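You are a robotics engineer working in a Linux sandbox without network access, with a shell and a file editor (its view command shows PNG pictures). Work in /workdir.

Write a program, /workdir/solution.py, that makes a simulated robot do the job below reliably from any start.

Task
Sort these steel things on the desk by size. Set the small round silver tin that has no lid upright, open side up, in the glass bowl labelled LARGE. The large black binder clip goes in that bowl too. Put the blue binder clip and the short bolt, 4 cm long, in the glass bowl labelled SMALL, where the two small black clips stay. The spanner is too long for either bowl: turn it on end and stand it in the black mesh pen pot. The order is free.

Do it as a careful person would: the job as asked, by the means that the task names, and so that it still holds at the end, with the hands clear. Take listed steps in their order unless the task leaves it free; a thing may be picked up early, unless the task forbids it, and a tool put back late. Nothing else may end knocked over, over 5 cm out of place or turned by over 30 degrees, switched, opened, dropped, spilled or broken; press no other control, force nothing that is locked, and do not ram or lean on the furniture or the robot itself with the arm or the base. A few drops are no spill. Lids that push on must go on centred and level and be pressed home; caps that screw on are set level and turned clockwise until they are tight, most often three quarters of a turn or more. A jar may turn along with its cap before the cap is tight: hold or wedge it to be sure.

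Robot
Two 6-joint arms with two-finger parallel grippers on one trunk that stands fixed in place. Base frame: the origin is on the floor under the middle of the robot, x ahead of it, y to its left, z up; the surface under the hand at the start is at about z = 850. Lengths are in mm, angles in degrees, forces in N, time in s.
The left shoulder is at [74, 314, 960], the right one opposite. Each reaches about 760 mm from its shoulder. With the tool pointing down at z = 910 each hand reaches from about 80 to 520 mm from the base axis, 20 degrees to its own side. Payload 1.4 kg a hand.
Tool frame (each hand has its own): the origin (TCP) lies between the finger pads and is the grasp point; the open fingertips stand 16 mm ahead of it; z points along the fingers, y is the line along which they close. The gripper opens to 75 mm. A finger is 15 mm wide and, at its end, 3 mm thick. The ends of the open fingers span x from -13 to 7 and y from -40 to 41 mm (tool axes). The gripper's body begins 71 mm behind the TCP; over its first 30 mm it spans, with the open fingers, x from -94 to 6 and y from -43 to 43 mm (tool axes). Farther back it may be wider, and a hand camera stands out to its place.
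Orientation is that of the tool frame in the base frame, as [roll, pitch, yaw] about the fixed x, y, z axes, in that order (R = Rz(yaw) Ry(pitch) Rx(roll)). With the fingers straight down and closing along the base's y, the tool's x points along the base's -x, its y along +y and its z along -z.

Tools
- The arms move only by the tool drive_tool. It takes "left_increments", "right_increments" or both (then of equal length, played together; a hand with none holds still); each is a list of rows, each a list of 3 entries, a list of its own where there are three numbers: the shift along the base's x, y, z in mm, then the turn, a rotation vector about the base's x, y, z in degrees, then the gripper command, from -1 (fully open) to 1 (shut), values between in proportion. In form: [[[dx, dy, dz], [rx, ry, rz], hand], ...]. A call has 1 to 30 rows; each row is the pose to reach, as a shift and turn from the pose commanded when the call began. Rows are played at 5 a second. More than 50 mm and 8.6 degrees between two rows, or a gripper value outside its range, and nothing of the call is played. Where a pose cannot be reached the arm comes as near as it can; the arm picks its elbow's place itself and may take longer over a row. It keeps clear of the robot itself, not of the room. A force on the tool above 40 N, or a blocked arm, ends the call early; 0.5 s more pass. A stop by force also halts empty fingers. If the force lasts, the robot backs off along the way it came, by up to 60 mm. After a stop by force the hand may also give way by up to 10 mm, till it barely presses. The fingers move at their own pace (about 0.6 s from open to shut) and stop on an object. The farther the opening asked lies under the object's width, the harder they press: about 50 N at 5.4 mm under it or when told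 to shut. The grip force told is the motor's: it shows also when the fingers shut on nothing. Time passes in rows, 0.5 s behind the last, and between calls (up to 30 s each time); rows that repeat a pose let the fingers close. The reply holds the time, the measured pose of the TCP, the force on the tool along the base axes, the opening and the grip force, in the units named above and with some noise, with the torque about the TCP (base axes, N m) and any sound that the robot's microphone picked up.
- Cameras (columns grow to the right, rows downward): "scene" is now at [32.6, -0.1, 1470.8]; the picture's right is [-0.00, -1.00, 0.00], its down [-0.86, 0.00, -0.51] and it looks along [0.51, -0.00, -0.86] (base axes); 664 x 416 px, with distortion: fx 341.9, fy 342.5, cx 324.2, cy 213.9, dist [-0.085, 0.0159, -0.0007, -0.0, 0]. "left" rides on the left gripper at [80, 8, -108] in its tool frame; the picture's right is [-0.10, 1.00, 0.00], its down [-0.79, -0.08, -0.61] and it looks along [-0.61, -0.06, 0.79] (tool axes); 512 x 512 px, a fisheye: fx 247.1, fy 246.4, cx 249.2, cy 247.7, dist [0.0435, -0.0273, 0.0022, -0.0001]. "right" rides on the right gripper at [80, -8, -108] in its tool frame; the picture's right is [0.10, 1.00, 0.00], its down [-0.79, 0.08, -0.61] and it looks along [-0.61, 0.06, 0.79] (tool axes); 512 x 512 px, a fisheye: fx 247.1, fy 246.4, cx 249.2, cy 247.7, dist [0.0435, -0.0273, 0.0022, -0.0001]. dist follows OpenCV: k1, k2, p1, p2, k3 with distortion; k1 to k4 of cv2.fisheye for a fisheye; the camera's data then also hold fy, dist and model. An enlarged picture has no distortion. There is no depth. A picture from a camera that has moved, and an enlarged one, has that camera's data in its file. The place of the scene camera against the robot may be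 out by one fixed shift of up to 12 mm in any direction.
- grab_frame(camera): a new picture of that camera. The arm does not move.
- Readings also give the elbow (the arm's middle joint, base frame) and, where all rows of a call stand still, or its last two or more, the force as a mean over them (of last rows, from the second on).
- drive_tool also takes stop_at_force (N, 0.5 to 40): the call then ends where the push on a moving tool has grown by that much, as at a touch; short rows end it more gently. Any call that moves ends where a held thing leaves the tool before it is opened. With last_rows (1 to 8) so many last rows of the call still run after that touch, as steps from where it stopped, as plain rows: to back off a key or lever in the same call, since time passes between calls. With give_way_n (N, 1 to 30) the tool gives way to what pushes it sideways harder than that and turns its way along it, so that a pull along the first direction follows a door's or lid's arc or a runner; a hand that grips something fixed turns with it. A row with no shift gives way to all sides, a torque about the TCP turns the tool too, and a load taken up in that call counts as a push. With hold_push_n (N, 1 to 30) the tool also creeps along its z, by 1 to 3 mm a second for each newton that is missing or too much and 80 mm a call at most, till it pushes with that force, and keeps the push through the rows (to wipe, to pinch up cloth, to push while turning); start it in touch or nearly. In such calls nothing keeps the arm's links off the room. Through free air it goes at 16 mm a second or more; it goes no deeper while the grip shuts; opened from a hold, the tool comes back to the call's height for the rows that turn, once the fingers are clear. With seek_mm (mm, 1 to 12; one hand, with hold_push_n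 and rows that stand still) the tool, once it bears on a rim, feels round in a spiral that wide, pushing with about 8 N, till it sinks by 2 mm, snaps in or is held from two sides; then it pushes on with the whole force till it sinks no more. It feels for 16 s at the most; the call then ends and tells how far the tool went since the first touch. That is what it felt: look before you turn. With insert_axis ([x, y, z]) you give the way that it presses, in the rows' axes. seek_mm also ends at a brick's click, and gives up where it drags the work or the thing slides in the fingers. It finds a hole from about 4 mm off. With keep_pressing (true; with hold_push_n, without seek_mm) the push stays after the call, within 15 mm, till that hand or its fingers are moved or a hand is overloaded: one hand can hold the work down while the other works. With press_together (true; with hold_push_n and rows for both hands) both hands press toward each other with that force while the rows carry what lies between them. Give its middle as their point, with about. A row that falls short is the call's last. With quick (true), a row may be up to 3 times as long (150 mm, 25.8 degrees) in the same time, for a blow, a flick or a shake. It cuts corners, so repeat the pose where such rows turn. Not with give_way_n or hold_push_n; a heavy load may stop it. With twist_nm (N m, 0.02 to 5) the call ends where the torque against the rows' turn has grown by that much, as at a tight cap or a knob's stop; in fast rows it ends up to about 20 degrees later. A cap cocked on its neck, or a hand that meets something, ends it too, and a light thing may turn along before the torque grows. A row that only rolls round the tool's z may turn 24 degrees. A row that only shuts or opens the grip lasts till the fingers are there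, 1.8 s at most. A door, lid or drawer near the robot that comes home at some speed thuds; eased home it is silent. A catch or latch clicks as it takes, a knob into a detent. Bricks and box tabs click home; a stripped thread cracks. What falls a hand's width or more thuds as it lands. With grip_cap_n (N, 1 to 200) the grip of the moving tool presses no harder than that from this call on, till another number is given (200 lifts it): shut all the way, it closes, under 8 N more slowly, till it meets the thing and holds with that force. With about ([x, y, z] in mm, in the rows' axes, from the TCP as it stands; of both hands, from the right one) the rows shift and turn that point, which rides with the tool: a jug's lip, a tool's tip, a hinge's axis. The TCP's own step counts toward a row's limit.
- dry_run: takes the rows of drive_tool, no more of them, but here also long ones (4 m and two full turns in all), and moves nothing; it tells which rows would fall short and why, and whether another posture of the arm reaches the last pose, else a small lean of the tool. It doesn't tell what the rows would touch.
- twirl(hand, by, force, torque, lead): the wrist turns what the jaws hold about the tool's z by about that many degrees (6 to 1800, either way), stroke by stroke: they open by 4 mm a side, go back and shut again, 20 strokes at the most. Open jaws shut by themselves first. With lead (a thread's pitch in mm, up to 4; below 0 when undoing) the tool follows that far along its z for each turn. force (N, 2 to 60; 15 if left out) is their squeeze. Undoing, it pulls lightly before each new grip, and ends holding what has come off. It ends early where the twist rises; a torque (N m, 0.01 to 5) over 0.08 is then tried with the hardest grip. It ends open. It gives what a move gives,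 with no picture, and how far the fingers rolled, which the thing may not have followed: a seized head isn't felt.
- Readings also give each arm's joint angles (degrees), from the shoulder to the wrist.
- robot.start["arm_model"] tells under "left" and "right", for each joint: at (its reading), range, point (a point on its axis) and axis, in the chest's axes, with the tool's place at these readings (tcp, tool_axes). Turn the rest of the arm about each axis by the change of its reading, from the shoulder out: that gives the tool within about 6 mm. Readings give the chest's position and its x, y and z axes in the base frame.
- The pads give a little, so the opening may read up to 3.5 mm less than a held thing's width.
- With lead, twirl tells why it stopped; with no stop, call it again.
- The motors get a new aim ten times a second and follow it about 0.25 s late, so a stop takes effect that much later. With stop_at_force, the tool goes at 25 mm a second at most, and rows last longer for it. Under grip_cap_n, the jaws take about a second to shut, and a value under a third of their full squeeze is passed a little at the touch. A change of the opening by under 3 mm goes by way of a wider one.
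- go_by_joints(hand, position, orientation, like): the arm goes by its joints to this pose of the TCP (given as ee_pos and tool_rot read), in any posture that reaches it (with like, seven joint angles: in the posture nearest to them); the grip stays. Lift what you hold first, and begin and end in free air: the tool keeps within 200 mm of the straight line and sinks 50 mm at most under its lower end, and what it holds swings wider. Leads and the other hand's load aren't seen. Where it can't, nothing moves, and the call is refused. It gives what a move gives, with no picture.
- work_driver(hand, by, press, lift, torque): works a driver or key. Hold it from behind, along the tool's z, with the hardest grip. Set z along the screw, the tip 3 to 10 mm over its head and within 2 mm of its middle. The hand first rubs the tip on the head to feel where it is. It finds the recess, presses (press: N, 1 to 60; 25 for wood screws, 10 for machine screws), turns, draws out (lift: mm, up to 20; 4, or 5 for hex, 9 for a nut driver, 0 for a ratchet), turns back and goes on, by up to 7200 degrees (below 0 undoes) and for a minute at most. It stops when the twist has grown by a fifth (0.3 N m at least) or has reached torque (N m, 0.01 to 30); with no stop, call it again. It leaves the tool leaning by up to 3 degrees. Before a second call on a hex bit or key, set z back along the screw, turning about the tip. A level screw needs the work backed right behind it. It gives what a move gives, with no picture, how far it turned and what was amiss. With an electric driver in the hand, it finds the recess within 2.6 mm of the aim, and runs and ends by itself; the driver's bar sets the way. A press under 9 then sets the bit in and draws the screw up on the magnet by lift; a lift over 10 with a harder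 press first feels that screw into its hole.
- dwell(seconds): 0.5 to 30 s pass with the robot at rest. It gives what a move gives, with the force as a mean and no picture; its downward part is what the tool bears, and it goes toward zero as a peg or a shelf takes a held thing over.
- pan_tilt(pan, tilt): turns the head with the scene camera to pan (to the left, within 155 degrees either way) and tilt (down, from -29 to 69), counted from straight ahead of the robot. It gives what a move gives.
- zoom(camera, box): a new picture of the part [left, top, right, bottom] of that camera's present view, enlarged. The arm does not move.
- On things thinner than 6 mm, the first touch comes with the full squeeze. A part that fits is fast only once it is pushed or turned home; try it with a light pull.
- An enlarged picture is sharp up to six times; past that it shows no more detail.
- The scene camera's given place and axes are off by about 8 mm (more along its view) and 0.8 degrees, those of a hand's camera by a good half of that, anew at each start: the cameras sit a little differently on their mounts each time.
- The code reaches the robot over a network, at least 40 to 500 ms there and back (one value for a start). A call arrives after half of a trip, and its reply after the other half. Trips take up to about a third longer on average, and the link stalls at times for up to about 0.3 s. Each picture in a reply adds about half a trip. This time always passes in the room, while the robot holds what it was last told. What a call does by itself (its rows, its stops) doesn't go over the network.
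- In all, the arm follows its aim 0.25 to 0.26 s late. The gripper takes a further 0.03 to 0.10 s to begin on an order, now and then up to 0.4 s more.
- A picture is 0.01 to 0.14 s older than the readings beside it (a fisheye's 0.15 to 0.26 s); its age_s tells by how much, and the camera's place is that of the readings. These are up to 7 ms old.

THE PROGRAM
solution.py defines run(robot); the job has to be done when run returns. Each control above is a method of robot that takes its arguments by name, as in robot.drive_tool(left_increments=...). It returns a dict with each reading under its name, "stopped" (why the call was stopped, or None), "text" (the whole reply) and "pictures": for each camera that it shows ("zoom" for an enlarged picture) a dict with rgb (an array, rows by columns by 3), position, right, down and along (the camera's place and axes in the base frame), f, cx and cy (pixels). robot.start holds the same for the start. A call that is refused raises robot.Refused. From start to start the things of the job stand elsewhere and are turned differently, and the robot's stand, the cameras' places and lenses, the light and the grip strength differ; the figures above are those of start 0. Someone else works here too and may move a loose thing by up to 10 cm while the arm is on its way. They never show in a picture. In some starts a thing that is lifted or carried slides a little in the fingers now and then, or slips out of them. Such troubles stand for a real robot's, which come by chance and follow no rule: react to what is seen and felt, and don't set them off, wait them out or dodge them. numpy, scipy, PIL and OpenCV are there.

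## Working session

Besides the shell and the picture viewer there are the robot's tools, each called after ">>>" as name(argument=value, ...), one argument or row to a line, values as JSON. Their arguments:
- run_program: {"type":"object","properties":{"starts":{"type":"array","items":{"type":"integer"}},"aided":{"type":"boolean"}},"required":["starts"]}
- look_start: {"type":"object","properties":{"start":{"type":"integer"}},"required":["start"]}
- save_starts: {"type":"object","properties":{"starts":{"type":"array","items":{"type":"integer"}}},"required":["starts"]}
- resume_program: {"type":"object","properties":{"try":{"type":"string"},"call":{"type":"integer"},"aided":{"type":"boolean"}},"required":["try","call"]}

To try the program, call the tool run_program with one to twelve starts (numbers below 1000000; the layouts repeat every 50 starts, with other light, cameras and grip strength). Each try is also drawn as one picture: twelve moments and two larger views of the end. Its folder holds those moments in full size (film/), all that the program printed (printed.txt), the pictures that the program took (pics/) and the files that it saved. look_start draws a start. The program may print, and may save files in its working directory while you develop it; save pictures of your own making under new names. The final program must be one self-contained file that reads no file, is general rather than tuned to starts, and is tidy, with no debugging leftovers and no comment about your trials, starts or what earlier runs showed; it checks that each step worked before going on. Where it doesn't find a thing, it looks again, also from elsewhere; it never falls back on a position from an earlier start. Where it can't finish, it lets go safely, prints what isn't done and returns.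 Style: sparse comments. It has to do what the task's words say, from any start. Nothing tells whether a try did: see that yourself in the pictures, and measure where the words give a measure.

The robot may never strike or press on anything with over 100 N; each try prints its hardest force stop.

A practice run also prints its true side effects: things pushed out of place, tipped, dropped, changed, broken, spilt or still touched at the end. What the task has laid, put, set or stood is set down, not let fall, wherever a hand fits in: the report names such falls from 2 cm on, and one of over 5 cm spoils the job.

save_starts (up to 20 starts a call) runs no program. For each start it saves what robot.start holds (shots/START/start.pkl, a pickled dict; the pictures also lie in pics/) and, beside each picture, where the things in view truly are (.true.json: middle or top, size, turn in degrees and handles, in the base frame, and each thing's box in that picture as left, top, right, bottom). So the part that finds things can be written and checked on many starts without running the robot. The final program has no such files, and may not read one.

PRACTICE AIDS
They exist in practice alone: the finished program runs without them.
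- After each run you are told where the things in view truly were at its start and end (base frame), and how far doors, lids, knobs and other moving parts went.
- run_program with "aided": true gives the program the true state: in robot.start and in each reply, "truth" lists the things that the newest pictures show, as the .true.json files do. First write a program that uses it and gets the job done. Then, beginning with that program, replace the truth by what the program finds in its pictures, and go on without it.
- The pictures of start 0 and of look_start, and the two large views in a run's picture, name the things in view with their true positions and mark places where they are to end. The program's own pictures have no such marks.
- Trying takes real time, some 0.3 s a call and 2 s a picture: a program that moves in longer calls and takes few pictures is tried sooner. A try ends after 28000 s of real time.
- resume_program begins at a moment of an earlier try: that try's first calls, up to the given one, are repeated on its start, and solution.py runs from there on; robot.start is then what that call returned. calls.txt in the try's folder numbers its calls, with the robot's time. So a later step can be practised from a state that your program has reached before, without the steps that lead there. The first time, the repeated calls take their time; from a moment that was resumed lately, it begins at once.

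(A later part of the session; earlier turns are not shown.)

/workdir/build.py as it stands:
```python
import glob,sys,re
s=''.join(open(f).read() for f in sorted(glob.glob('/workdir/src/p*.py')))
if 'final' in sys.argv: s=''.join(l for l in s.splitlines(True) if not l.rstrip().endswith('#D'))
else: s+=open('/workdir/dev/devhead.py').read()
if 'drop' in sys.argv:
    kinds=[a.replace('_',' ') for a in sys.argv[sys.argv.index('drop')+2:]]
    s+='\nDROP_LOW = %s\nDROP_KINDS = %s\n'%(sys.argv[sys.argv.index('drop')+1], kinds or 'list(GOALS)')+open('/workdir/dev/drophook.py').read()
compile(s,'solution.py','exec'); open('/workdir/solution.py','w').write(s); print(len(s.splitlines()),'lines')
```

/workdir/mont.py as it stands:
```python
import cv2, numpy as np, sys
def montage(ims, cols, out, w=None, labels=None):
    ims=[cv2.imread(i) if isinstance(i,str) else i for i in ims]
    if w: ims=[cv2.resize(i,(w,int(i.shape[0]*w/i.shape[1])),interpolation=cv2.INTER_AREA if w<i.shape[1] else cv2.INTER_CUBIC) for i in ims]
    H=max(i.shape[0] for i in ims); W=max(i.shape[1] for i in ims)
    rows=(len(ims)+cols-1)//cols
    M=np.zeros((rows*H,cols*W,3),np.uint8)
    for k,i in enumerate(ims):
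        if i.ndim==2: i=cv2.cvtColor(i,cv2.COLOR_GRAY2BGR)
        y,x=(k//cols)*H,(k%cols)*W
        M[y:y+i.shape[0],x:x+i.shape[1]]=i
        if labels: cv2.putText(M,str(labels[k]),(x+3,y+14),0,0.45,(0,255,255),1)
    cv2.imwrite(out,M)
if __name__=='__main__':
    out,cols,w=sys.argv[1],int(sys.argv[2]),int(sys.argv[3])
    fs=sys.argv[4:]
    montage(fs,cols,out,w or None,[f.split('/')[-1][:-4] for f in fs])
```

View /workdir/v/a.png

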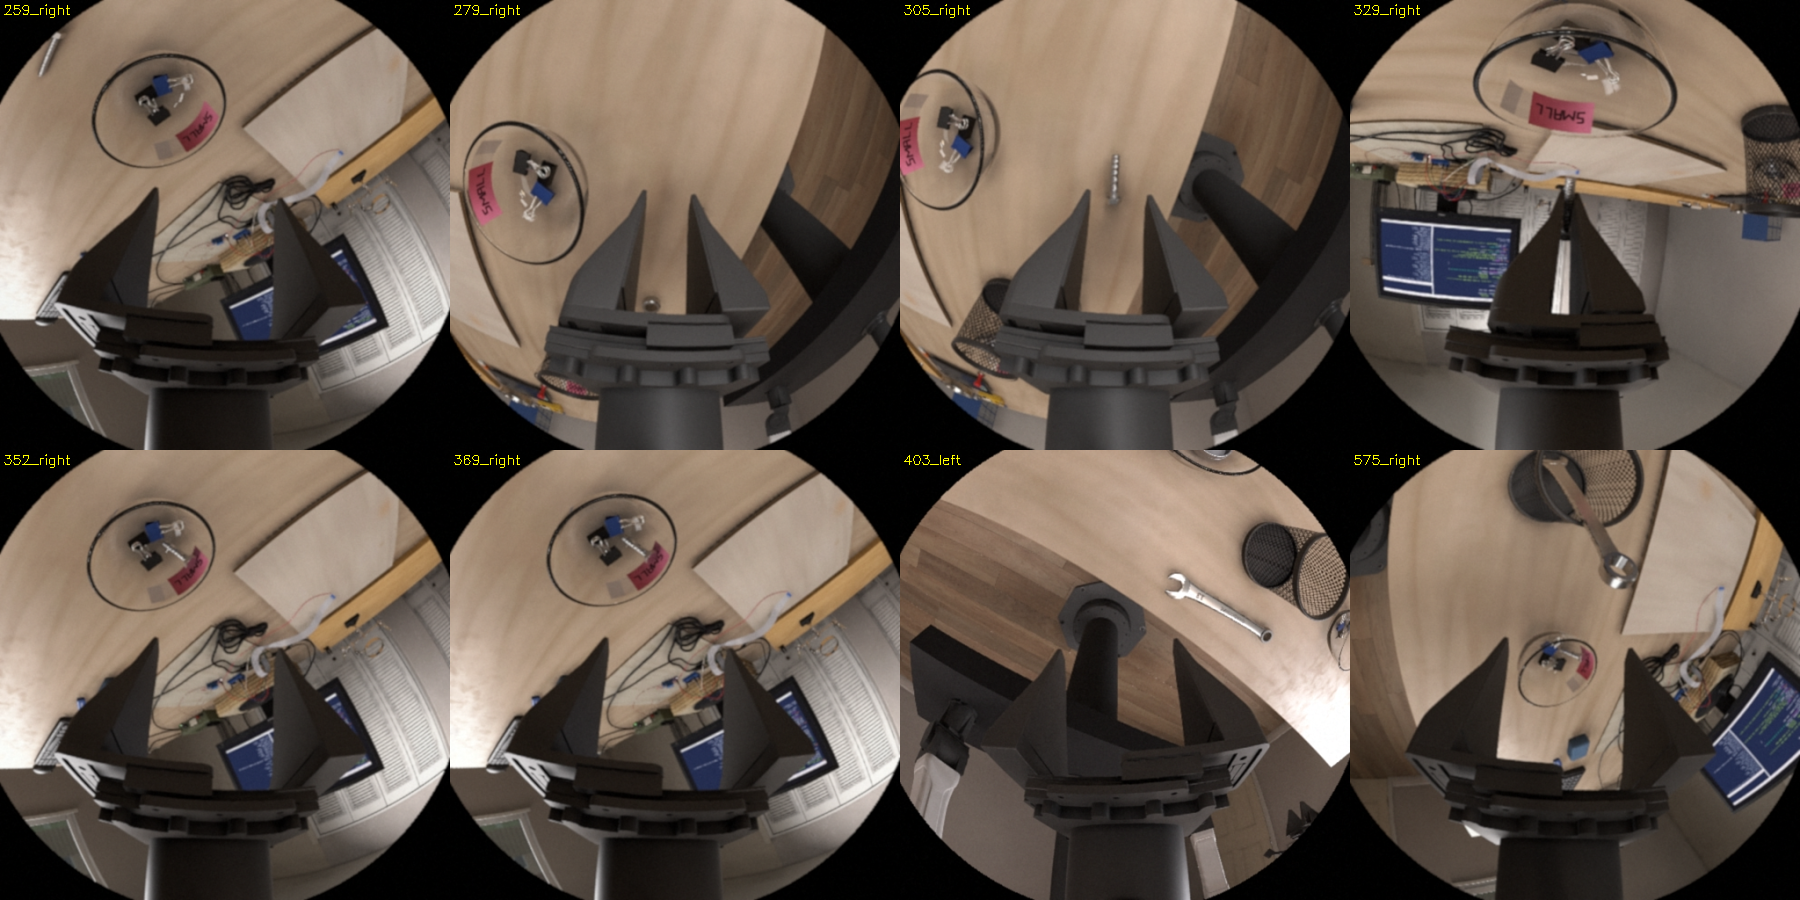

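View /workdir/v/b.png

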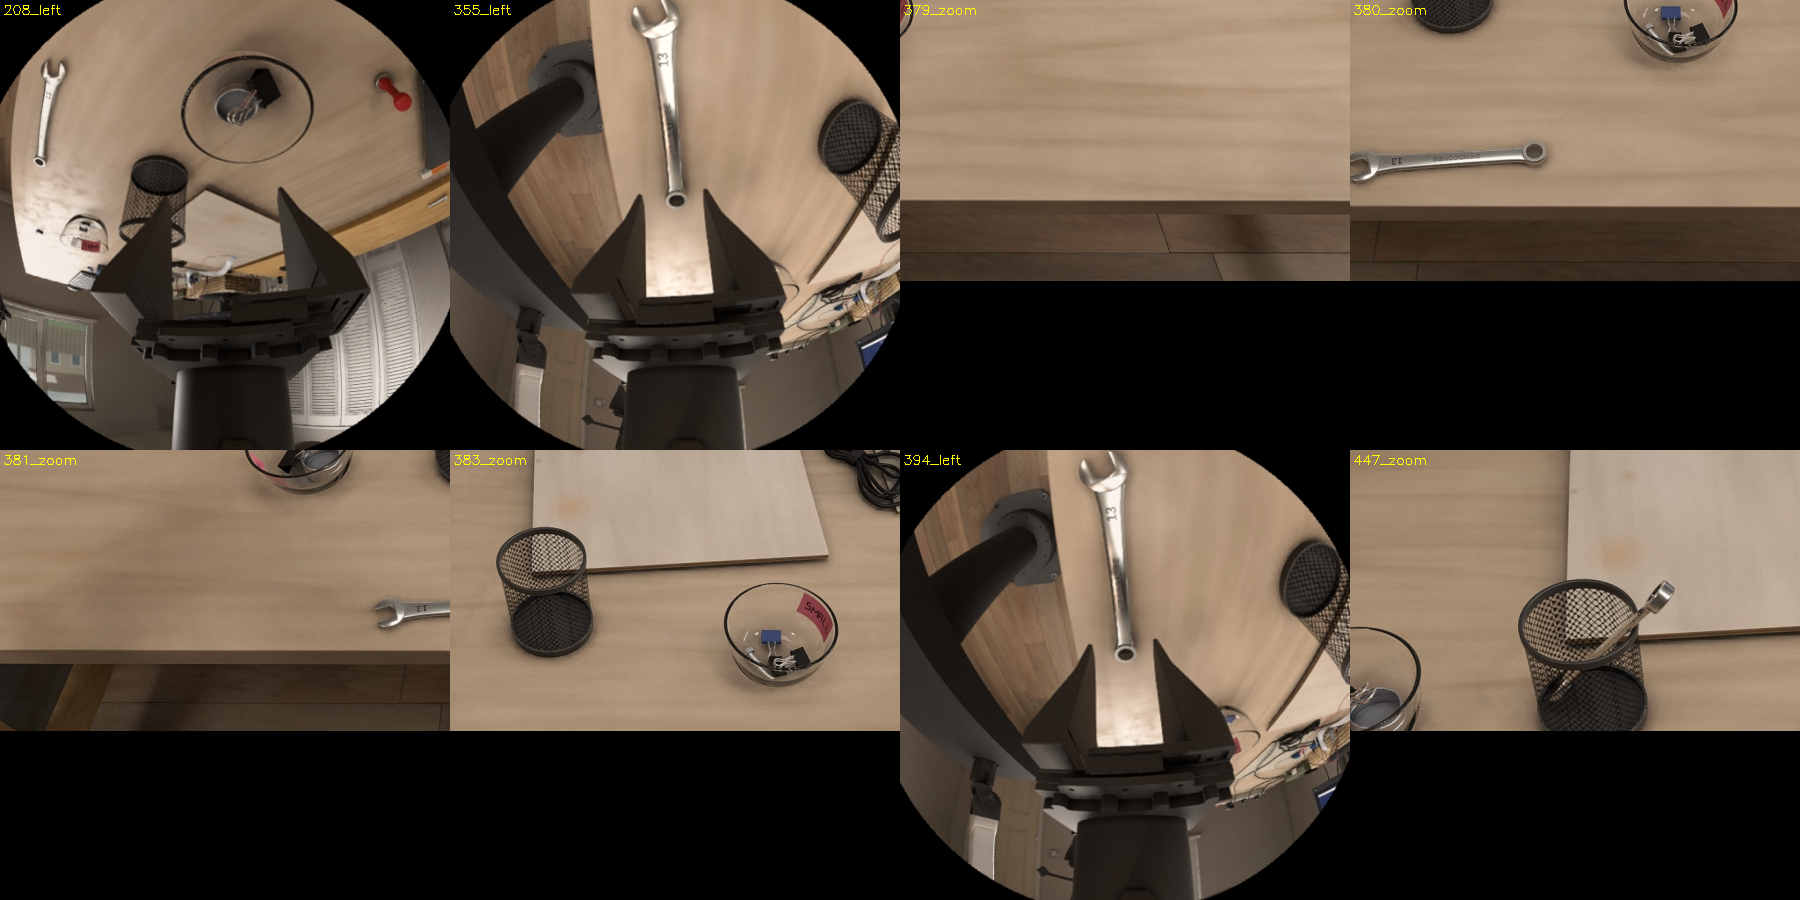

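```bash
cd /workdir; for s in 36 37; do ls runs/023_start$s/pics/*.png | xargs -n1 basename | grep -v zoom | tr '\n' ' ' | sed 's/.png//g'; echo; done; cat src/p4_arm.py
```

```text
000_left 000_right 000_scene 009_scene 021_left 025_left 029_left 033_left 037_left 041_left 047_right 050_right 057_right 062_right 066_right 070_right 086_left 091_left 115_left 119_left 139_left 144_left 167_left 182_left 186_left 205_left 210_left 234_left 249_right 253_right 288_right 293_right 331_right 335_right 359_right 363_right 385_right 399_right 403_right 422_right 426_right 452_right 467_right 471_right 495_right 499_right 
000_left 000_right 000_scene 009_scene 021_left 025_left 030_left 034_left 039_left 043_left 049_right 053_right 057_right 061_right 065_right 069_right 085_left 089_left 107_left 112_left 137_left 154_left 159_left 179_left 183_left 208_left 223_right 227_right 247_right 252_right 276_right 290_right 294_right 333_right 337_right 373_right 377_right 414_right 419_right 458_right 463_right 482_right 487_right 510_right 524_right 528_right 551_right 555_right 


# ---------------------------------------------------------------- the arms

# joint zeros (6), base shift (3), camera shift (3) and turn (3), give of four joints per N m
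SPREAD = np.array([1.2, 1, 1, 4, 2, 4, 15, 12, 8, 5, 5, 5, 0.6, 0.6, 0.6, 0.08, 0.1, 0.3, 0.6])
TYPICAL = np.concatenate([np.zeros(15), [0.1, 0.15, 0.4, 0.8]])
LINK_MASSES = (1.5, 1.0, 0.45, 0.4, 0.75)
HOME = np.array([0.0, 27.0, 93.0, 60.0, 90.0, 0.0])
CRUISE = 112
MARGIN = 1.5
# the arm does not follow its aim well with the elbow or the wrist nearly in line
SINGULAR = np.array([[0, 0], [0, 0], [29, 0], [0, 0], [10, -10], [0, 0]])


def retreat(R):
    """The shifts by which the hand leaves a standing thing."""
    return np.array([up * UP - back * R[..., 2] for back, up in ((10, 4), (20, 9), (30, 16), (36, 30), (40, 55))])


class Arm:
    """One arm. Poses are true poses on the map; joint angles are as the motors read them."""

    def __init__(self, robot, side, desk):
        self.robot, self.side, self.desk = robot, side, desk
        self.sign = 1 if side == "left" else -1
        self.chain = Chain(robot.start["arm_model"][side], np.array(robot.start["chest position"]))
        tcp, _, pivots, axes = self.chain.forward(HOME)
        self.levers = jacobian(tcp, pivots, axes, 0.0)[0]
        self.read(robot.start)
        self.aim, self.opening, self.load, self.parked = self.q, STROKE, None, False
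        camera, (p, R) = View(robot.start["pictures"][side]), self.reported
        self.mount = R.T @ (camera.eye - p), R.T @ camera.axes
        self.fit, self.sightings, self.tips, self.calibrated = TYPICAL.copy(), [], None, False

    def read(self, reply):
        self.reported = (np.array(reply[f"{self.side}_ee_pos"]),
                         Rotation.from_euler("xyz", reply[f"{self.side}_tool_rot"], degrees=True).as_matrix())
        self.q = self.chain.inverse(*self.reported, np.array(reply[f"{self.side}_joint angles"])[JOINTS])[0][0]
        self.width = reply[f"{self.side}_width"]

    # kinematics

    def offsets(self, q, fit):
        """How far the joints truly stand from their readings.

        Their zeros are off, which turns the hand; the shift that this would give at home is taken out of the readings.
        """
        tcp, tool, pivots, axes = self.chain.forward(q)
        centres = [(pivots[:, 1] + pivots[:, 2]) / 2, (pivots[:, 2] + pivots[:, 3]) / 2, pivots[:, 3], pivots[:, 4],
                   (pivots[:, 5] + tcp) / 2 - 20 * tool[:, :, 0]]
        torque = np.zeros((len(tcp), 6))
        for link, (mass, centre) in enumerate(zip(LINK_MASSES, centres), 2):
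            moment = np.cross(centre[:, None] - pivots[:, :link], -UP) * mass * 9.81e-3
            torque[:, :link] += (moment * axes[:, :link]).sum(2)
        return fit[:6] - joint_step(jacobian(tcp, pivots, axes), fit[:6] @ self.levers) + torque * np.pad(fit[15:], 1)

    def bounds(self, q):
        """The true joint angles, and the readings between which both they and the readings keep off their limits."""
        offsets = self.offsets(q, self.fit)
        read, true = (self.chain.limits + SINGULAR).T, (self.chain.limits + 0.7 * SINGULAR).T
        low, high = np.maximum(read[0], true[0] - offsets), np.minimum(read[1], true[1] - offsets)
        return q + offsets, low + MARGIN, high - MARGIN

    def poses(self, q, fit=None):
        fit = self.fit if fit is None else fit
        p, R = self.chain.forward(q + self.offsets(q, fit))[:2]
        return p + fit[6:9], R

    def pose(self):
        return [part[0] for part in self.poses(self.q)]

    def camera_mount(self, fit):
        return self.mount[0] + fit[9:12], turn(fit[12:15]) @ self.mount[1]

    def solve(self, p, R, seed=None, weight=4.0):
        """Joint angles for true poses, and how many degrees each keeps from the limits (below 0: out of reach)."""
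        q, short = self.chain.inverse(p - self.fit[6:9], R, seed, self.bounds, weight)
        _, low, high = self.bounds(q)
        spare = np.minimum(q - low, high - q).min(1) + MARGIN
        return q, np.where(short < 0.5, spare, -short)

    def holding(self):
        return -5 < self.width - self.load.width < 6

    def body(self):
        points = hand_points(round(self.width))
        return points if self.load is None else np.vstack([points, self.load.points])

    def hulls(self, q):
        """The hand and its load as convex parts on the map."""
        hulls = hand_hulls(self.width) + ([] if self.load is None else self.load.hulls)
        return [carried(hull, *self.poses(q))[0] for hull in hulls]

    def outline(self):
        """The whole arm as convex parts on the map."""
        pivots = self.chain.forward(self.q + self.offsets(self.q, self.fit))[2][0] + self.fit[6:9]
        girth = block(*[(-42, 42)] * 3)
        links = [np.vstack([a + girth, b + girth]) for a, b in zip(pivots[1:-1], pivots[2:])]
        return [*links, carried(CAMERA_HULL, *self.pose()), *self.hulls(self.q)]

    # motion

    def play(self, path, **options):
        """Sends joint aims as rows."""
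        self.parked = False
        path = np.clip(np.atleast_2d(path), *(self.chain.limits + 0.9 * SINGULAR + [0.5, -0.5]).T)
        for first in range(0, len(path), 28):
            part = path[first:first + 28]
            p, R = self.chain.forward(np.vstack([self.aim, part]))[:2]
            rows = [[(p[k] - p[0]).tolist(), turn_between(R[k], R[0]).tolist(), 1 - 2 * self.opening / STROKE]
                    for k in range(1, len(p))]
            reply = self.robot.drive_tool(**{f"{self.side}_increments": rows}, **options)
            self.read(reply)
            self.aim = self.q if reply["stopped"] else part[-1]
            if reply["stopped"]:
                raise Setback(f"the {self.side} arm stopped: {reply['stopped']}")
            if any("out of reach" in key for key in reply) and np.linalg.norm(self.reported[0] - p[-1]) > 25:
                self.follow(self.q, 0.5)
                raise Setback(f"the {self.side} arm fell short of its aim")

    def follow(self, path, pace=1.0):
        """Moves the aim through a joint path at an even speed, easing in and out."""
        path = np.vstack([self.aim, path])
        path = np.vstack([np.linspace(a, b, int(np.abs(b - a).max()) + 2)[1:] for a, b in zip(path[:-1], path[1:])])
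        path = np.vstack([self.aim, path])
        p, R = self.chain.forward(path)[:2]
        lengths = np.maximum.reduce([np.linalg.norm(np.diff(p, axis=0), axis=1) / 36,
                                     np.abs(np.diff(path, axis=0)).max(1) / 7,
                                     np.linalg.norm(turn_between(R[1:], R[:-1]), axis=1) / 7])
        clock = np.append(0, np.cumsum(lengths + 1e-9)) / pace
        count = int(clock[-1] + 0.5) + 1 + 2 * (clock[-1] > 2)
        speed = np.minimum(np.minimum(np.arange(count), np.arange(count)[::-1]) * 0.3 + 0.4, 1)
        moments = np.cumsum(speed) / speed.sum() * clock[-1]
        self.play(np.column_stack([np.interp(moments, clock, joint) for joint in path.T]))

    def column(self, q, top):
        """The joint path straight up from a posture; where a joint runs out, the hand leans."""
        p, R = (part[0] for part in self.poses(q))
        heights = np.arange(top - p[2], 0, -15)[::-1]
        if not len(heights):
            return q[None]
        return np.vstack([q, self.solve(p + heights[:, None] * UP, R, q, 0.3)[0]])

    def rise(self, height, pace=0.5):
        self.follow(self.column(self.q, self.pose()[0][2] + height), pace)

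    def climb(self, top):
        """Rises straight up out of a tight place, in steps that are corrected sideways."""
        p, R = self.pose()
        for step in (6, 10, 14):
            self.steer(np.append(p[:2], min(self.pose()[0][2] + step, top)), R)
        self.rise(max(top - self.pose()[0][2], 0.0))

    def back_off(self):
        """Draws the open fingers back and up from a thing that stands between them."""
        p, R = self.pose()
        self.follow(self.solve(p + retreat(R), R, self.q, 1.0)[0] + self.aim - self.q, 0.3)

    def route(self, goal):
        """Up, across and down, no higher than it takes to stay well clear of everything."""
        ends, body, ways = self.poses(np.array([self.q, goal]))[0][:, 2], self.body(), []
        least = CRUISE if self.load is None and np.abs(goal - self.q).max() > 12 else 30
        for top in (0, *(ends.max() + np.array([0, 20, 40, 65, 90, 120, 160, 200, 250]))):
            up, down = self.column(self.q, top), self.column(goal, top)[::-1]
            across = np.linspace(up[-1], down[0], int(np.abs(down[0] - up[-1]).max() / 1.5) + 2)
            points = carried(body, *self.poses(across))
            gap = min(clearance(points, self.desk.obstacles()).min(), points[..., 2].min() - DESK - least + 22)
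            ways.append((gap, (up, across, down)))
            if gap > 22:
                break
        gap, way = max(ways, key=lambda way: way[0])
        if gap < 10:
            raise Setback(f"the {self.side} arm found no free way")
        return way

    def travel(self, goal):
        up, across, down = self.route(goal)
        pace = 1.0 if self.load is None else 0.7
        if len(up) > 1:
            self.follow(up, 0.7 * pace)
        self.follow(across, pace)
        if len(down) > 1:
            self.follow(down + (self.aim - self.q) / 2, 0.6 * pace)

    def descend(self, goal):
        down = self.column(goal, self.pose()[0][2])[::-1]
        self.follow(down + (self.aim - self.q) / 2, 0.5)

    def steer(self, p, R):
        """Moves the aim by what the hand still lacks of a pose."""
        self.follow(self.aim + self.solve(p, R, self.q, 0.5)[0] - self.q, 0.4)

    def settle(self, p, R):
        """Brings the hand over a point; its height matters little."""
        for _ in range(5):
            at = self.pose()[0]
            if np.linalg.norm((p - at)[:2]) < 1.5:
                break
            self.steer(np.append(p[:2], at[2]), R)
        if np.linalg.norm((p - self.pose()[0])[:2]) > 6:
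            raise Setback(f"the {self.side} hand could not be brought over its aim")

    def lower(self, p, R, feel=0.0):
        """Sinks straight down to a pose, and on by feel, unless the hand meets something; tells how far above it stays.

        Friction lets the aim run ahead of the hand, so a halt well above the pose has to last to count as a touch.
        """
        stalled, slack = 0.0, 14.0
        for _ in range(70):
            height = self.pose()[0][2] - p[2]
            lag = self.pose()[0][2] - self.poses(self.aim)[0][0, 2]
            landed = stalled > 3.5 + 4 * max(height - 1, 0) and lag > feel - 1
            blocked = stalled > 6 and lag > slack + 6
            if landed or blocked or height + feel < 0.8:
                break
            step = min(np.clip(0.6 * (height - 6), 2, 15), max(height + feel, 1.2), 15 if stalled < 1 else 3)
            self.steer(p + (height - step) * UP, R)
            sunk = height - (self.pose()[0][2] - p[2])
            if sunk > 0.4 * step:
                stalled, slack = 0.0, max(slack, lag)
            else:
                stalled += step - sunk
            note("   lower", round(step, 1), round(sunk, 1), round(lag, 1), (self.pose()[0] - p).round(1), turn_between(self.pose()[1], R).round(1), level=2)  #D
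        at, axes = self.pose()
        self.follow(self.solve(at - (1.5 + 0.7 * feel) * UP, axes, self.q, 0.5)[0])
        return self.pose()[0][2] - p[2]

    def sweep(self, stroke):
        """Slides the fingertips just over the desk, and back a little."""
        p, R = self.pose()
        for part in (*np.linspace(0, 1, 9), 0.85):
            self.steer(p + 1.5 * UP + part * stroke, R)

    def open(self, opening):
        if self.opening != opening:
            self.opening = opening
            self.play(self.aim)

    def shut(self, force):
        self.opening = 0.0
        self.play([self.aim] * 4, grip_cap_n=force)

    def park(self):
        if self.parked:
            return
        if not self.desk.vessels:
            self.rise(max(0.0, DESK + 170 - self.pose()[0][2]), 0.8)
        goal = self.solve(np.array([272, 512 * self.sign, DESK + 170]), attitude(45 * self.sign, 15))[0][0]
        self.travel(goal)
        self.parked = True

    # sight

    def place_camera(self, view, q, fit):
        (p,), (R,) = self.poses(q, fit)
        eye, axes = self.camera_mount(fit)
        other = copy.copy(view)
        other.eye, other.axes = p + R @ eye, R @ axes
        return other

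    def picture(self):
        """A picture of the hand camera at its best known place, with the hand masked out."""
        self.read(self.robot.dwell(seconds=0.5))
        view = View(self.robot.grab_frame(camera=self.side)["pictures"][self.side])
        R = view.axes @ self.mount[1].T
        q = self.chain.inverse(view.eye - R @ self.mount[0], R, self.q)[0][0]
        view = self.place_camera(view, q, self.fit)
        view.hide(self.hulls(q), 8 if self.calibrated else 16)
        view.q = q
        return view

    def look(self):
        """A picture registered on the map; each one that fits refines the arm's calibration."""
        view, atlas = self.picture(), self.desk.atlas
        placed, information, quality = atlas.register(view) if len(self.sightings) > 1 else (view, None, 0.0)
        if quality < 0.5 and len(self.sightings) < 4:
            errors = combinations((-4.5, 0, 4.5, 9), (-9, -4.5, 0, 4.5, 9)).T / (1 + len(self.sightings))
            fits = [self.fit + np.pad([bend, 0, twist], (3, 13)) for bend, twist in errors]
            for guess in atlas.locate([self.place_camera(view, view.q, fit) for fit in fits])[:4]:
                result = atlas.register(guess)
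                if result[2] > quality:
                    placed, information, quality = result
                if quality > 0.55:
                    break
        note("  look", self.side, round(quality, 2), (placed.eye - view.eye).round(1), turn_between(placed.axes, view.axes).round(1))  #D
        odd = self.calibrated and np.linalg.norm(turn_between(placed.axes, view.axes)) > 3
        if quality < 0.45 or (odd and quality < 0.7):
            return view
        spread = 4 * np.linalg.inv(information) + np.diag([0.5] * 3 + [0.15] * 3) ** 2
        self.sightings.append((view.q, placed.eye, placed.axes, np.linalg.cholesky(np.linalg.inv(spread)).T))
        self.refit()
        fitted = self.place_camera(view, view.q, self.fit)
        lever = self.poses(view.q)[0][0] - fitted.eye
        rest = placed.eye - fitted.eye + (placed.axes @ fitted.axes.T - np.eye(3)) @ lever
        effect = np.hstack([np.eye(3), np.radians(np.cross(np.eye(3), lever)).T])
        doubt = 4 * effect @ np.linalg.inv(information) @ effect.T
        self.fit[6:9] += np.clip(np.linalg.solve(np.eye(3) + 1.6 * doubt, rest), -4, 4)
        note("  rest", rest.round(1), level=2)  #D
        return placed

    def refit(self):
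        q, eyes, axes, weights = (np.array(part) for part in zip(*self.sightings))
        weights[-1] *= 1.5

        def misfit(x):
            fit = TYPICAL + x * SPREAD
            (p, R), (eye, mount) = self.poses(q, fit), self.camera_mount(fit)
            errors = np.hstack([p + R @ eye - eyes, turn_between(R @ mount, axes)])
            parts = [(weights @ errors[..., None]).ravel(), x]
            if self.tips is not None:
                view, pixels, points = self.tips
                view.eye, view.axes = eye, mount
                parts.append((view.project(points) - pixels).ravel() / 1.5)
            return np.concatenate(parts)

        result = least_squares(misfit, (self.fit - TYPICAL) / SPREAD, loss="soft_l1", f_scale=2.5)
        self.fit = TYPICAL + result.x * SPREAD
        note("  refit", len(q), round(result.cost), self.fit.round(1), level=2)  #D

    def find_tips(self, views):
        """The fingertips are where the part that stays dark in all pictures ends."""
        view = copy.copy(views[0])
        view.eye, view.axes = self.camera_mount(self.fit)
        lightest = np.max([v.bright - np.percentile(v.bright, 80) for v in views], 0)
        points, pixels = FINGERTIP + np.outer([-1, 1], [0, self.width / 2 + 1.5, 0]), []
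        for column, row in np.rint(view.project(points)).astype(int):
            window = cv2.resize(lightest[row - 25:row + 35, column - 25:column + 25], None, fx=4, fy=4)
            _, labels = cv2.connectedComponents(np.uint8(window < np.percentile(window, (4, 70)).mean()))
            cells = np.argwhere(labels == np.bincount(labels[-1], minlength=2)[1:].argmax() + 1)
            if not len(cells) or cells[0, 0] == 0:
                return
            pixels.append((cells[cells[:, 0] < cells[0, 0] + 6].mean(0)[::-1] - 1.5) / 4 + [column - 25, row - 25])
        note("  tips", (np.array(pixels) - view.project(points)).round(1).tolist())  #D
        self.tips = view, np.array(pixels), points
        self.refit()

    def viewpoint(self, target, height, yaws=range(-140, 141, 20), margin=0.0):
        """A posture, higher than the vessels, from which the camera sees a place from as straight above as can be."""
        yaw, pitch, roll, dx, dy = combinations(yaws, (0, 12, 24, 36), (-25, 0, 25), (-180, -130, -90, -55, -25, 0),
                                                (-100, -50, 0, 50, 100))
        R, (eye, axes) = attitude(yaw, pitch, roll), self.camera_mount(self.fit)
        offset = np.column_stack([dx, dy, np.full_like(dx, height)])
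        p = target + offset - R @ eye
        sight = np.einsum("nij,ni->nj", R @ axes, -unit(offset))
        cost = np.hypot(dx, dy) + 0.4 * np.abs(roll) + 300 * np.maximum(np.abs(sight[:, 0]) - 0.4, 0)
        cost += 400 * np.maximum(np.abs(sight[:, 1] + 0.42) - 0.12, 0)
        for batch in np.array_split(np.argsort(cost), len(cost) // 150):
            q, spare = self.solve(p[batch], R[batch])
            points = carried(self.body(), p[batch] - margin * UP, R[batch])
            high = points[..., 2].min(1) > DESK + CRUISE
            good = high & (spare > 4) & (clearance(points, self.desk.obstacles()) > 12)
            if good.any():
                return q[good.argmax()]
        return None

    def calibrate(self):
        """Looks at the desk from several postures until the arm's errors are known."""
        vessels = sorted((vessel.at for vessel in self.desk.vessels.values()), key=lambda at: -self.sign * at[1])
        near, middle, views = vessels[0], vessels[1], []
        stations = [((near + middle) / 2, 70, 260, 0), (near, 70, 250, -80), (middle, 60, 240, 70), (near, 20, 205, 0),
                    (near, 130, 205, 75), (middle, 130, 205, -40), (near, 100, 260, 30), (middle, 100, 270, 0)]
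        for place, before, height, twist in stations:
            target = place - [before, 0, 0]
            ahead = target - self.chain.pivots[0]
            yaw = np.degrees(np.arctan2(ahead[1], ahead[0])) + self.sign * twist
            q = self.viewpoint(target, height, yaw + np.array([-12, 0, 12]), 0 if self.sightings else 28)
            if q is not None:
                self.travel(q)
                views.append(self.look())
            if len(self.sightings) >= 5:
                break
        if len(self.sightings) < 3:
            raise Setback(f"the {self.side} arm could not be calibrated")
        self.find_tips(views)
        self.calibrated = True
```

```bash
cd /workdir; python3 mont.py v/a.png 4 450 runs/023_start36/pics/{253_right,293_right,335_right,363_right}.png runs/023_start37/pics/{294_right,337_right,377_right,463_right}.png
```

```text
(no output)
```

View /workdir/v/a.png

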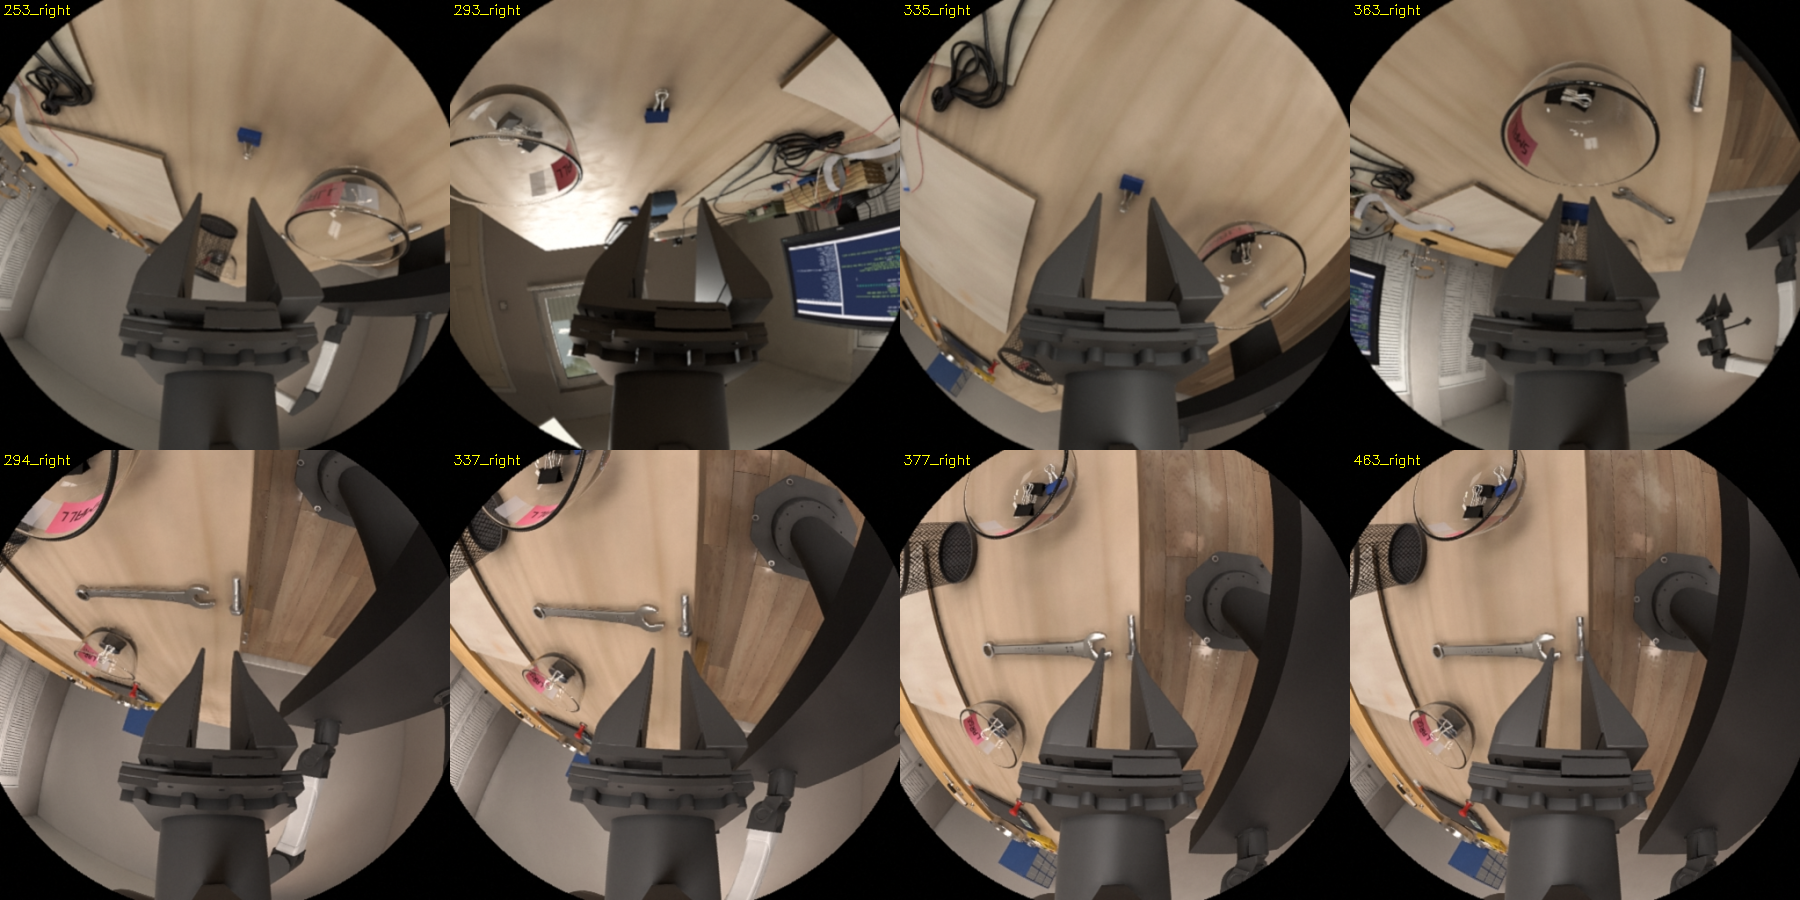

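```bash
cd /workdir; cp solution.py final_023.py; python3 build.py; cat dev/lg.sh; cat dev/rec.py | head -40; cat dev/devhead.py | head -70
```

```text
1915 lines
#!/bin/bash
grep -v -e refit -e '   lower' -e 'search' -e ' rest' -e ' near ' -e ' look ' -e ' vessel ' -e ' tips' runs/$1/dev.txt | sed "s/np.float64//g; s/'//g"
import sys,pickle,glob,numpy as np,cv2
np.set_printoptions(linewidth=220,suppress=True,precision=1)
def load(run):
    d=glob.glob('/workdir/runs/%s*'%run)[0]
    return pickle.load(open(d+'/rec.pkl','rb'))
if __name__=='__main__':
    st,rec,kept=load(sys.argv[1])
    for k in range(int(sys.argv[2]),int(sys.argv[3])+1):
        name,kw,r=rec[k-1]
        print('#',k,name,{a:b for a,b in kw.items() if 'incr' not in a})
        for a,b in kw.items():
            if 'incr' in a:
                side=a.split('_')[0]
                for row in (b if len(sys.argv)>4 else b[-1:]): print('     ',len(b),np.array(row[0]),np.array(row[1]),round(row[2],2))
                if isinstance(r,dict): print('   ->',r[side+'_ee_pos'],r[side+'_tool_rot'],'F',r[side+'_contact_force'],'w',r[side+'_width'],'q',r[side+'_joint angles'],r['stopped'])


# ---- development only
import pickle, time, traceback, os
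_LOG = open('dev.txt', 'w'); _KEPT = []; _REC = []; _T0 = time.process_time()
np.set_printoptions(linewidth=200, suppress=True, precision=1)
def note(*a, level=1):
    print(('#%d ' % len(_REC)) + ' ' * 6 * (level - 1), *a, file=_LOG, flush=True)
def describe(m):
    a = Rotation.from_matrix(m.R @ DOWNWARD).as_euler('ZXY', degrees=True)
    return 'c%.0f ypr(%.0f %.0f %.0f) o%.0f' % (m.cost, a[0], -a[2], a[1], m.opening) + (' gap%.0f' % m.gap if hasattr(m, 'gap') else '') + (' ' + str(np.array(m.info)) if hasattr(m, 'info') else '')
def keep(tag, view, *more):
    v = copy.copy(view); v.rgb = cv2.imencode('.png', np.clip(view.rgb + 0.0, 0, 255).round().astype(np.uint8))[1]; v.bright = None; v.blind = np.packbits(v.blind > 0)
    _KEPT.append((tag, len(_REC), vars(v), [vars(m) if isinstance(m, Thing) else None for m in more]))
def truth_check(job):
    note('survey', {k: v.at[:2].round().tolist() for k, v in job.desk.vessels.items()}, {k: (v.at[:2].round().tolist(), round(float(v.yaw)), round(v.score, 2)) for k, v in job.desk.things.items()})
class Recorder:
    def __init__(s, robot):
        s.r = robot; s.start = robot.start; s.Refused = robot.Refused
        import builtins
        def pr(*a, **k):
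            builtins.print(*a, **k)
            if 'file' not in k: builtins.print('#%d !!' % len(_REC), *a, file=_LOG, flush=True)
        globals()['print'] = pr
    def __getattr__(s, name):
        def call(**k):
            try: r = getattr(s.r, name)(**k)
            except s.Refused as e:
                _REC.append((name, k, str(e))); raise
            c = {a: b for a, b in r.items() if a != 'pictures'}
            c['pictures'] = {a: {**p, 'rgb': cv2.imencode('.png', p['rgb'])[1]} for a, p in r.get('pictures', {}).items()}
            _REC.append((name, k, c)); return r
        return call
    def finish(s):
        note('cpu', round(time.process_time() - _T0), 'clock', [r[2].get('clock') for r in _REC if isinstance(r[2], dict) and 'clock' in r[2]][-1])
        pickle.dump((s.start, _REC, _KEPT), open('rec.pkl', 'wb'))
_run = run
def run(robot):
    try: _run(robot)
    except Exception:
        note(traceback.format_exc()); pickle.dump((robot.start, _REC, _KEPT), open('rec.pkl', 'wb')); raise
```

>>> run_program(
  starts=[36,37,29],
)

```text
start 36: the program ran to its end; ended at 676 s after 455 calls; force stops 0; side effects: none; picture: runs/024_start36/film.png
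truly, at the start (base frame, mm): silver disc tin middle [623.0, 269.0, 859.0], turned 148.0 degrees; LARGE bowl top [591.0, 154.0, 856.0], turned -111.0 degrees; large binder clip middle [492.0, 155.0, 857.0], turned 51.0 degrees; glass bowl middle [591.0, 154.0, 878.0], turned -111.0 degrees; glass bowl middle [524.0, -282.0, 878.0], turned -116.0 degrees; small bolt middle [430.0, -270.0, 856.0], turned -102.0 degrees; spanner middle [499.0, -43.0, 854.0], turned -64.0 degrees; pen pot middle [632.0, -45.0, 899.0], turned 177.0 degrees; large binder clip lever middle [470.0, 173.0, 857.0], turned to -0.0 degrees (shut 0.0, open 160.0); large binder clip lever middle [471.0, 173.0, 852.0], turned to -0.0 degrees (shut 0.0, open 160.0); large binder clip jaw middle [492.0, 156.0, 860.0], turned to -0.0 degrees (shut 0.0, open 38.0); blue binder clip jaw middle [628.0, -289.0, 856.0], turned to -0.0 degrees (shut 0.0, open 38.0); pick-up magnet middle [690.0, 370.0, 872.0], turned -90.0 degrees; kitchen scale tare button middle [714.0, 445.0, 869.0], slid to -0.0 (shut 0.0, open 2.0); foam screen wiper middle [730.0, -520.0, 865.0]; usb stick middle [700.0, -600.0, 854.0], turned -65.0 degrees
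truly, at the end (base frame, mm): silver disc tin middle [602.0, 154.0, 865.0], turned 152.0 degrees; LARGE bowl top [592.0, 154.0, 856.0], turned -110.0 degrees; large binder clip middle [597.0, 132.0, 879.0], turned -6.0 degrees; glass bowl middle [592.0, 154.0, 878.0], turned -110.0 degrees; glass bowl middle [523.0, -281.0, 878.0], turned -116.0 degrees; small bolt middle [510.0, -266.0, 860.0], turned -137.0 degrees; spanner middle [645.0, -32.0, 927.0], turned -149.0 degrees; pen pot middle [632.0, -45.0, 899.0], turned 177.0 degrees; small binder clip jaw middle [535.0, -302.0, 867.0], turned to -0.0 degrees (shut 0.0, open 38.0); blue binder clip jaw middle [540.0, -267.0, 863.0], turned to -0.0 degrees (shut 0.0, open 38.0)
truly, parts that move: large binder clip lever turns from 0 (shut) to 160 (open) degrees: -0 at the start, -0 to -0 on the way, -0 at the end; large binder clip lever turns from 0 (shut) to 160 (open) degrees: -0 at the start, -0 to -0 on the way, -0 at the end; large binder clip jaw turns from 0 (shut) to 38 (open) degrees: -0 at the start, -0 to -0 on the way, -0 at the end; blue binder clip jaw turns from 0 (shut) to 38 (open) degrees: -0 at the start, -0 to -0 on the way, -0 at the end; kitchen scale tare button slides from 0 (shut) to 2 (open) mm: -0 at the start, -0 to -0 on the way, -0 at the end; small binder clip jaw turns from 0 (shut) to 38 (open) degrees: -0 at the start, -0 to -0 on the way, -0 at the end; small binder clip lever turns from 0 (shut) to 160 (open) degrees: -0 at the start, -0 to -0 on the way, -0 at the end; small binder clip lever turns from 0 (shut) to 160 (open) degrees: -0 at the start, -0 to -0 on the way, -0 at the end
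Looking again: the grip on the blue clip failed.
Looking again: the grip on the blue clip failed.

start 37: the program ran to its end; ended at 626 s after 361 calls; force stops 0; side effects: none; picture: runs/024_start37/film.png
truly, at the start (base frame, mm): silver disc tin middle [520.0, 278.0, 859.0], turned 96.0 degrees; LARGE bowl top [496.0, 68.0, 856.0], turned -89.0 degrees; large binder clip middle [393.0, 142.0, 857.0], turned 149.0 degrees; glass bowl middle [496.0, 68.0, 878.0], turned -89.0 degrees; blue binder clip middle [501.0, -262.0, 854.0], turned -66.0 degrees; glass bowl middle [388.0, -212.0, 878.0], turned 0.0 degrees; small bolt middle [306.0, -67.0, 856.0], turned -88.0 degrees; spanner middle [413.0, -50.0, 854.0], turned -176.0 degrees; pen pot middle [526.0, -177.0, 899.0], turned 96.0 degrees; small binder clip jaw middle [393.0, -213.0, 862.0], turned to -0.0 degrees (shut 0.0, open 38.0); small binder clip jaw middle [402.0, -192.0, 867.0], turned to -0.0 degrees (shut 0.0, open 38.0); blue binder clip jaw middle [502.0, -262.0, 856.0], turned to -0.0 degrees (shut 0.0, open 38.0); kitchen scale tare button middle [614.0, 445.0, 869.0], slid to -0.0 (shut 0.0, open 2.0); pick-up magnet middle [590.0, 370.0, 872.0], turned -90.0 degrees; cell tester middle [619.0, 675.0, 862.0], turned -90.0 degrees; cell tester test button middle [640.0, 644.0, 876.0], slid to -0.0 (shut 0.0, open 5.0)
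truly, at the end (base frame, mm): silver disc tin middle [502.0, 57.0, 865.0], turned 25.0 degrees; LARGE bowl top [496.0, 68.0, 856.0], turned -90.0 degrees; large binder clip middle [481.0, 80.0, 867.0], turned -124.0 degrees; glass bowl middle [496.0, 68.0, 878.0], turned -90.0 degrees; blue binder clip middle [371.0, -211.0, 860.0], turned -140.0 degrees; glass bowl middle [389.0, -214.0, 878.0], turned 0.0 degrees; small bolt middle [395.0, -233.0, 861.0], turned -162.0 degrees; spanner middle [539.0, -148.0, 939.0], turned -111.0 degrees; pen pot middle [526.0, -177.0, 899.0], turned 96.0 degrees; usb stick middle [600.0, -600.0, 854.0], turned -65.0 degrees; blue binder clip jaw middle [371.0, -211.0, 862.0], turned to -0.0 degrees (shut 0.0, open 38.0); pick-up magnet middle [590.0, 370.0, 872.0], turned -90.0 degrees; small binder clip jaw middle [393.0, -215.0, 862.0], turned to -0.0 degrees (shut 0.0, open 38.0); kitchen scale tare button middle [614.0, 445.0, 869.0], slid to -0.0 (shut 0.0, open 2.0); small binder clip lever middle [398.0, -210.0, 867.0], turned to -0.0 degrees (shut 0.0, open 160.0); small binder clip lever middle [398.0, -210.0, 864.0], turned to -0.0 degrees (shut 0.0, open 160.0)
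truly, parts that move: small binder clip jaw turns from 0 (shut) to 38 (open) degrees: -0 at the start, -0 to -0 on the way, -0 at the end; small binder clip jaw turns from 0 (shut) to 38 (open) degrees: -0 at the start, -0 to -0 on the way, -0 at the end; blue binder clip jaw turns from 0 (shut) to 38 (open) degrees: -0 at the start, -0 to -0 on the way, -0 at the end; kitchen scale tare button slides from 0 (shut) to 2 (open) mm: -0 at the start, -0 to -0 on the way, -0 at the end; cell tester test button slides from 0 (shut) to 5 (open) mm: -0 at the start, -0 to -0 on the way, -0 at the end; small binder clip jaw turns from 0 (shut) to 38 (open) degrees: -0 at the start, -0 to -0 on the way, -0 at the end; small binder clip lever turns from 0 (shut) to 160 (open) degrees: -0 at the start, -0 to -0 on the way, -0 at the end; small binder clip lever turns from 0 (shut) to 160 (open) degrees: -0 at the start, -0 to -0 on the way, -0 at the end

start 29: the program ran to its end; ended at 535 s after 353 calls; force stops 0; side effects: small bolt was let fall 2 cm into its place; picture: runs/024_start29/film.png
truly, at the start (base frame, mm): silver disc tin middle [631.0, 367.0, 859.0], turned 172.0 degrees; LARGE bowl top [590.0, 203.0, 856.0], turned 31.0 degrees; large binder clip middle [465.0, 321.0, 857.0], turned -13.0 degrees; glass bowl middle [590.0, 203.0, 878.0], turned 31.0 degrees; blue binder clip middle [547.0, -234.0, 854.0], turned 162.0 degrees; glass bowl middle [596.0, -152.0, 878.0], turned -86.0 degrees; small bolt middle [498.0, -170.0, 856.0], turned -81.0 degrees; spanner middle [460.0, 47.0, 854.0], turned 103.0 degrees; pen pot middle [551.0, 54.0, 899.0], turned -5.0 degrees; blue binder clip lever middle [542.0, -251.0, 855.0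], turned to -0.0 degrees (shut 0.0, open 160.0); blue binder clip jaw middle [547.0, -235.0, 856.0], turned to -0.0 degrees (shut 0.0, open 38.0); small binder clip jaw middle [617.0, -165.0, 867.0], turned to -0.0 degrees (shut 0.0, open 38.0); large binder clip lever middle [471.0, 349.0, 857.0], turned to -0.0 degrees (shut 0.0, open 160.0); large binder clip lever middle [471.0, 348.0, 852.0], turned to -0.0 degrees (shut 0.0, open 160.0); large binder clip jaw middle [465.0, 322.0, 860.0], turned to -0.0 degrees (shut 0.0, open 38.0); pick-up magnet middle [690.0, 470.0, 872.0], turned -90.0 degrees
truly, at the end (base frame, mm): silver disc tin middle [592.0, 191.0, 865.0], turned 120.0 degrees; LARGE bowl top [590.0, 203.0, 856.0], turned 30.0 degrees; large binder clip middle [599.0, 220.0, 867.0], turned 166.0 degrees; glass bowl middle [590.0, 203.0, 878.0], turned 30.0 degrees; glass bowl middle [596.0, -151.0, 878.0], turned -85.0 degrees; small bolt middle [604.0, -143.0, 862.0], turned -60.0 degrees; spanner middle [543.0, 36.0, 926.0], turned 63.0 degrees; pen pot middle [550.0, 52.0, 899.0], turned -5.0 degrees; pick-up magnet middle [690.0, 470.0, 872.0], turned -90.0 degrees; large binder clip jaw middle [600.0, 222.0, 871.0], turned to -0.0 degrees (shut 0.0, open 38.0); large binder clip lever middle [594.0, 201.0, 888.0], turned to -0.0 degrees (shut 0.0, open 160.0)
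truly, parts that move: blue binder clip lever turns from 0 (shut) to 160 (open) degrees: -0 at the start, -0 to -0 on the way, -0 at the end; blue binder clip jaw turns from 0 (shut) to 38 (open) degrees: -0 at the start, -0 to -0 on the way, -0 at the end; small binder clip jaw turns from 0 (shut) to 38 (open) degrees: -0 at the start, -0 to -0 on the way, -0 at the end; large binder clip lever turns from 0 (shut) to 160 (open) degrees: -0 at the start, -0 to -0 on the way, -0 at the end; large binder clip lever turns from 0 (shut) to 160 (open) degrees: -0 at the start, -0 to -0 on the way, 0 at the end; large binder clip jaw turns from 0 (shut) to 38 (open) degrees: -0 at the start, -0 to -0 on the way, -0 at the end; blue binder clip lever turns from 0 (shut) to 160 (open) degrees: -0 at the start, -0 to -0 on the way, -0 at the end; blue binder clip lever turns from 0 (shut) to 160 (open) degrees: -0 at the start, -0 to -0 on the way, -0 at the end
```

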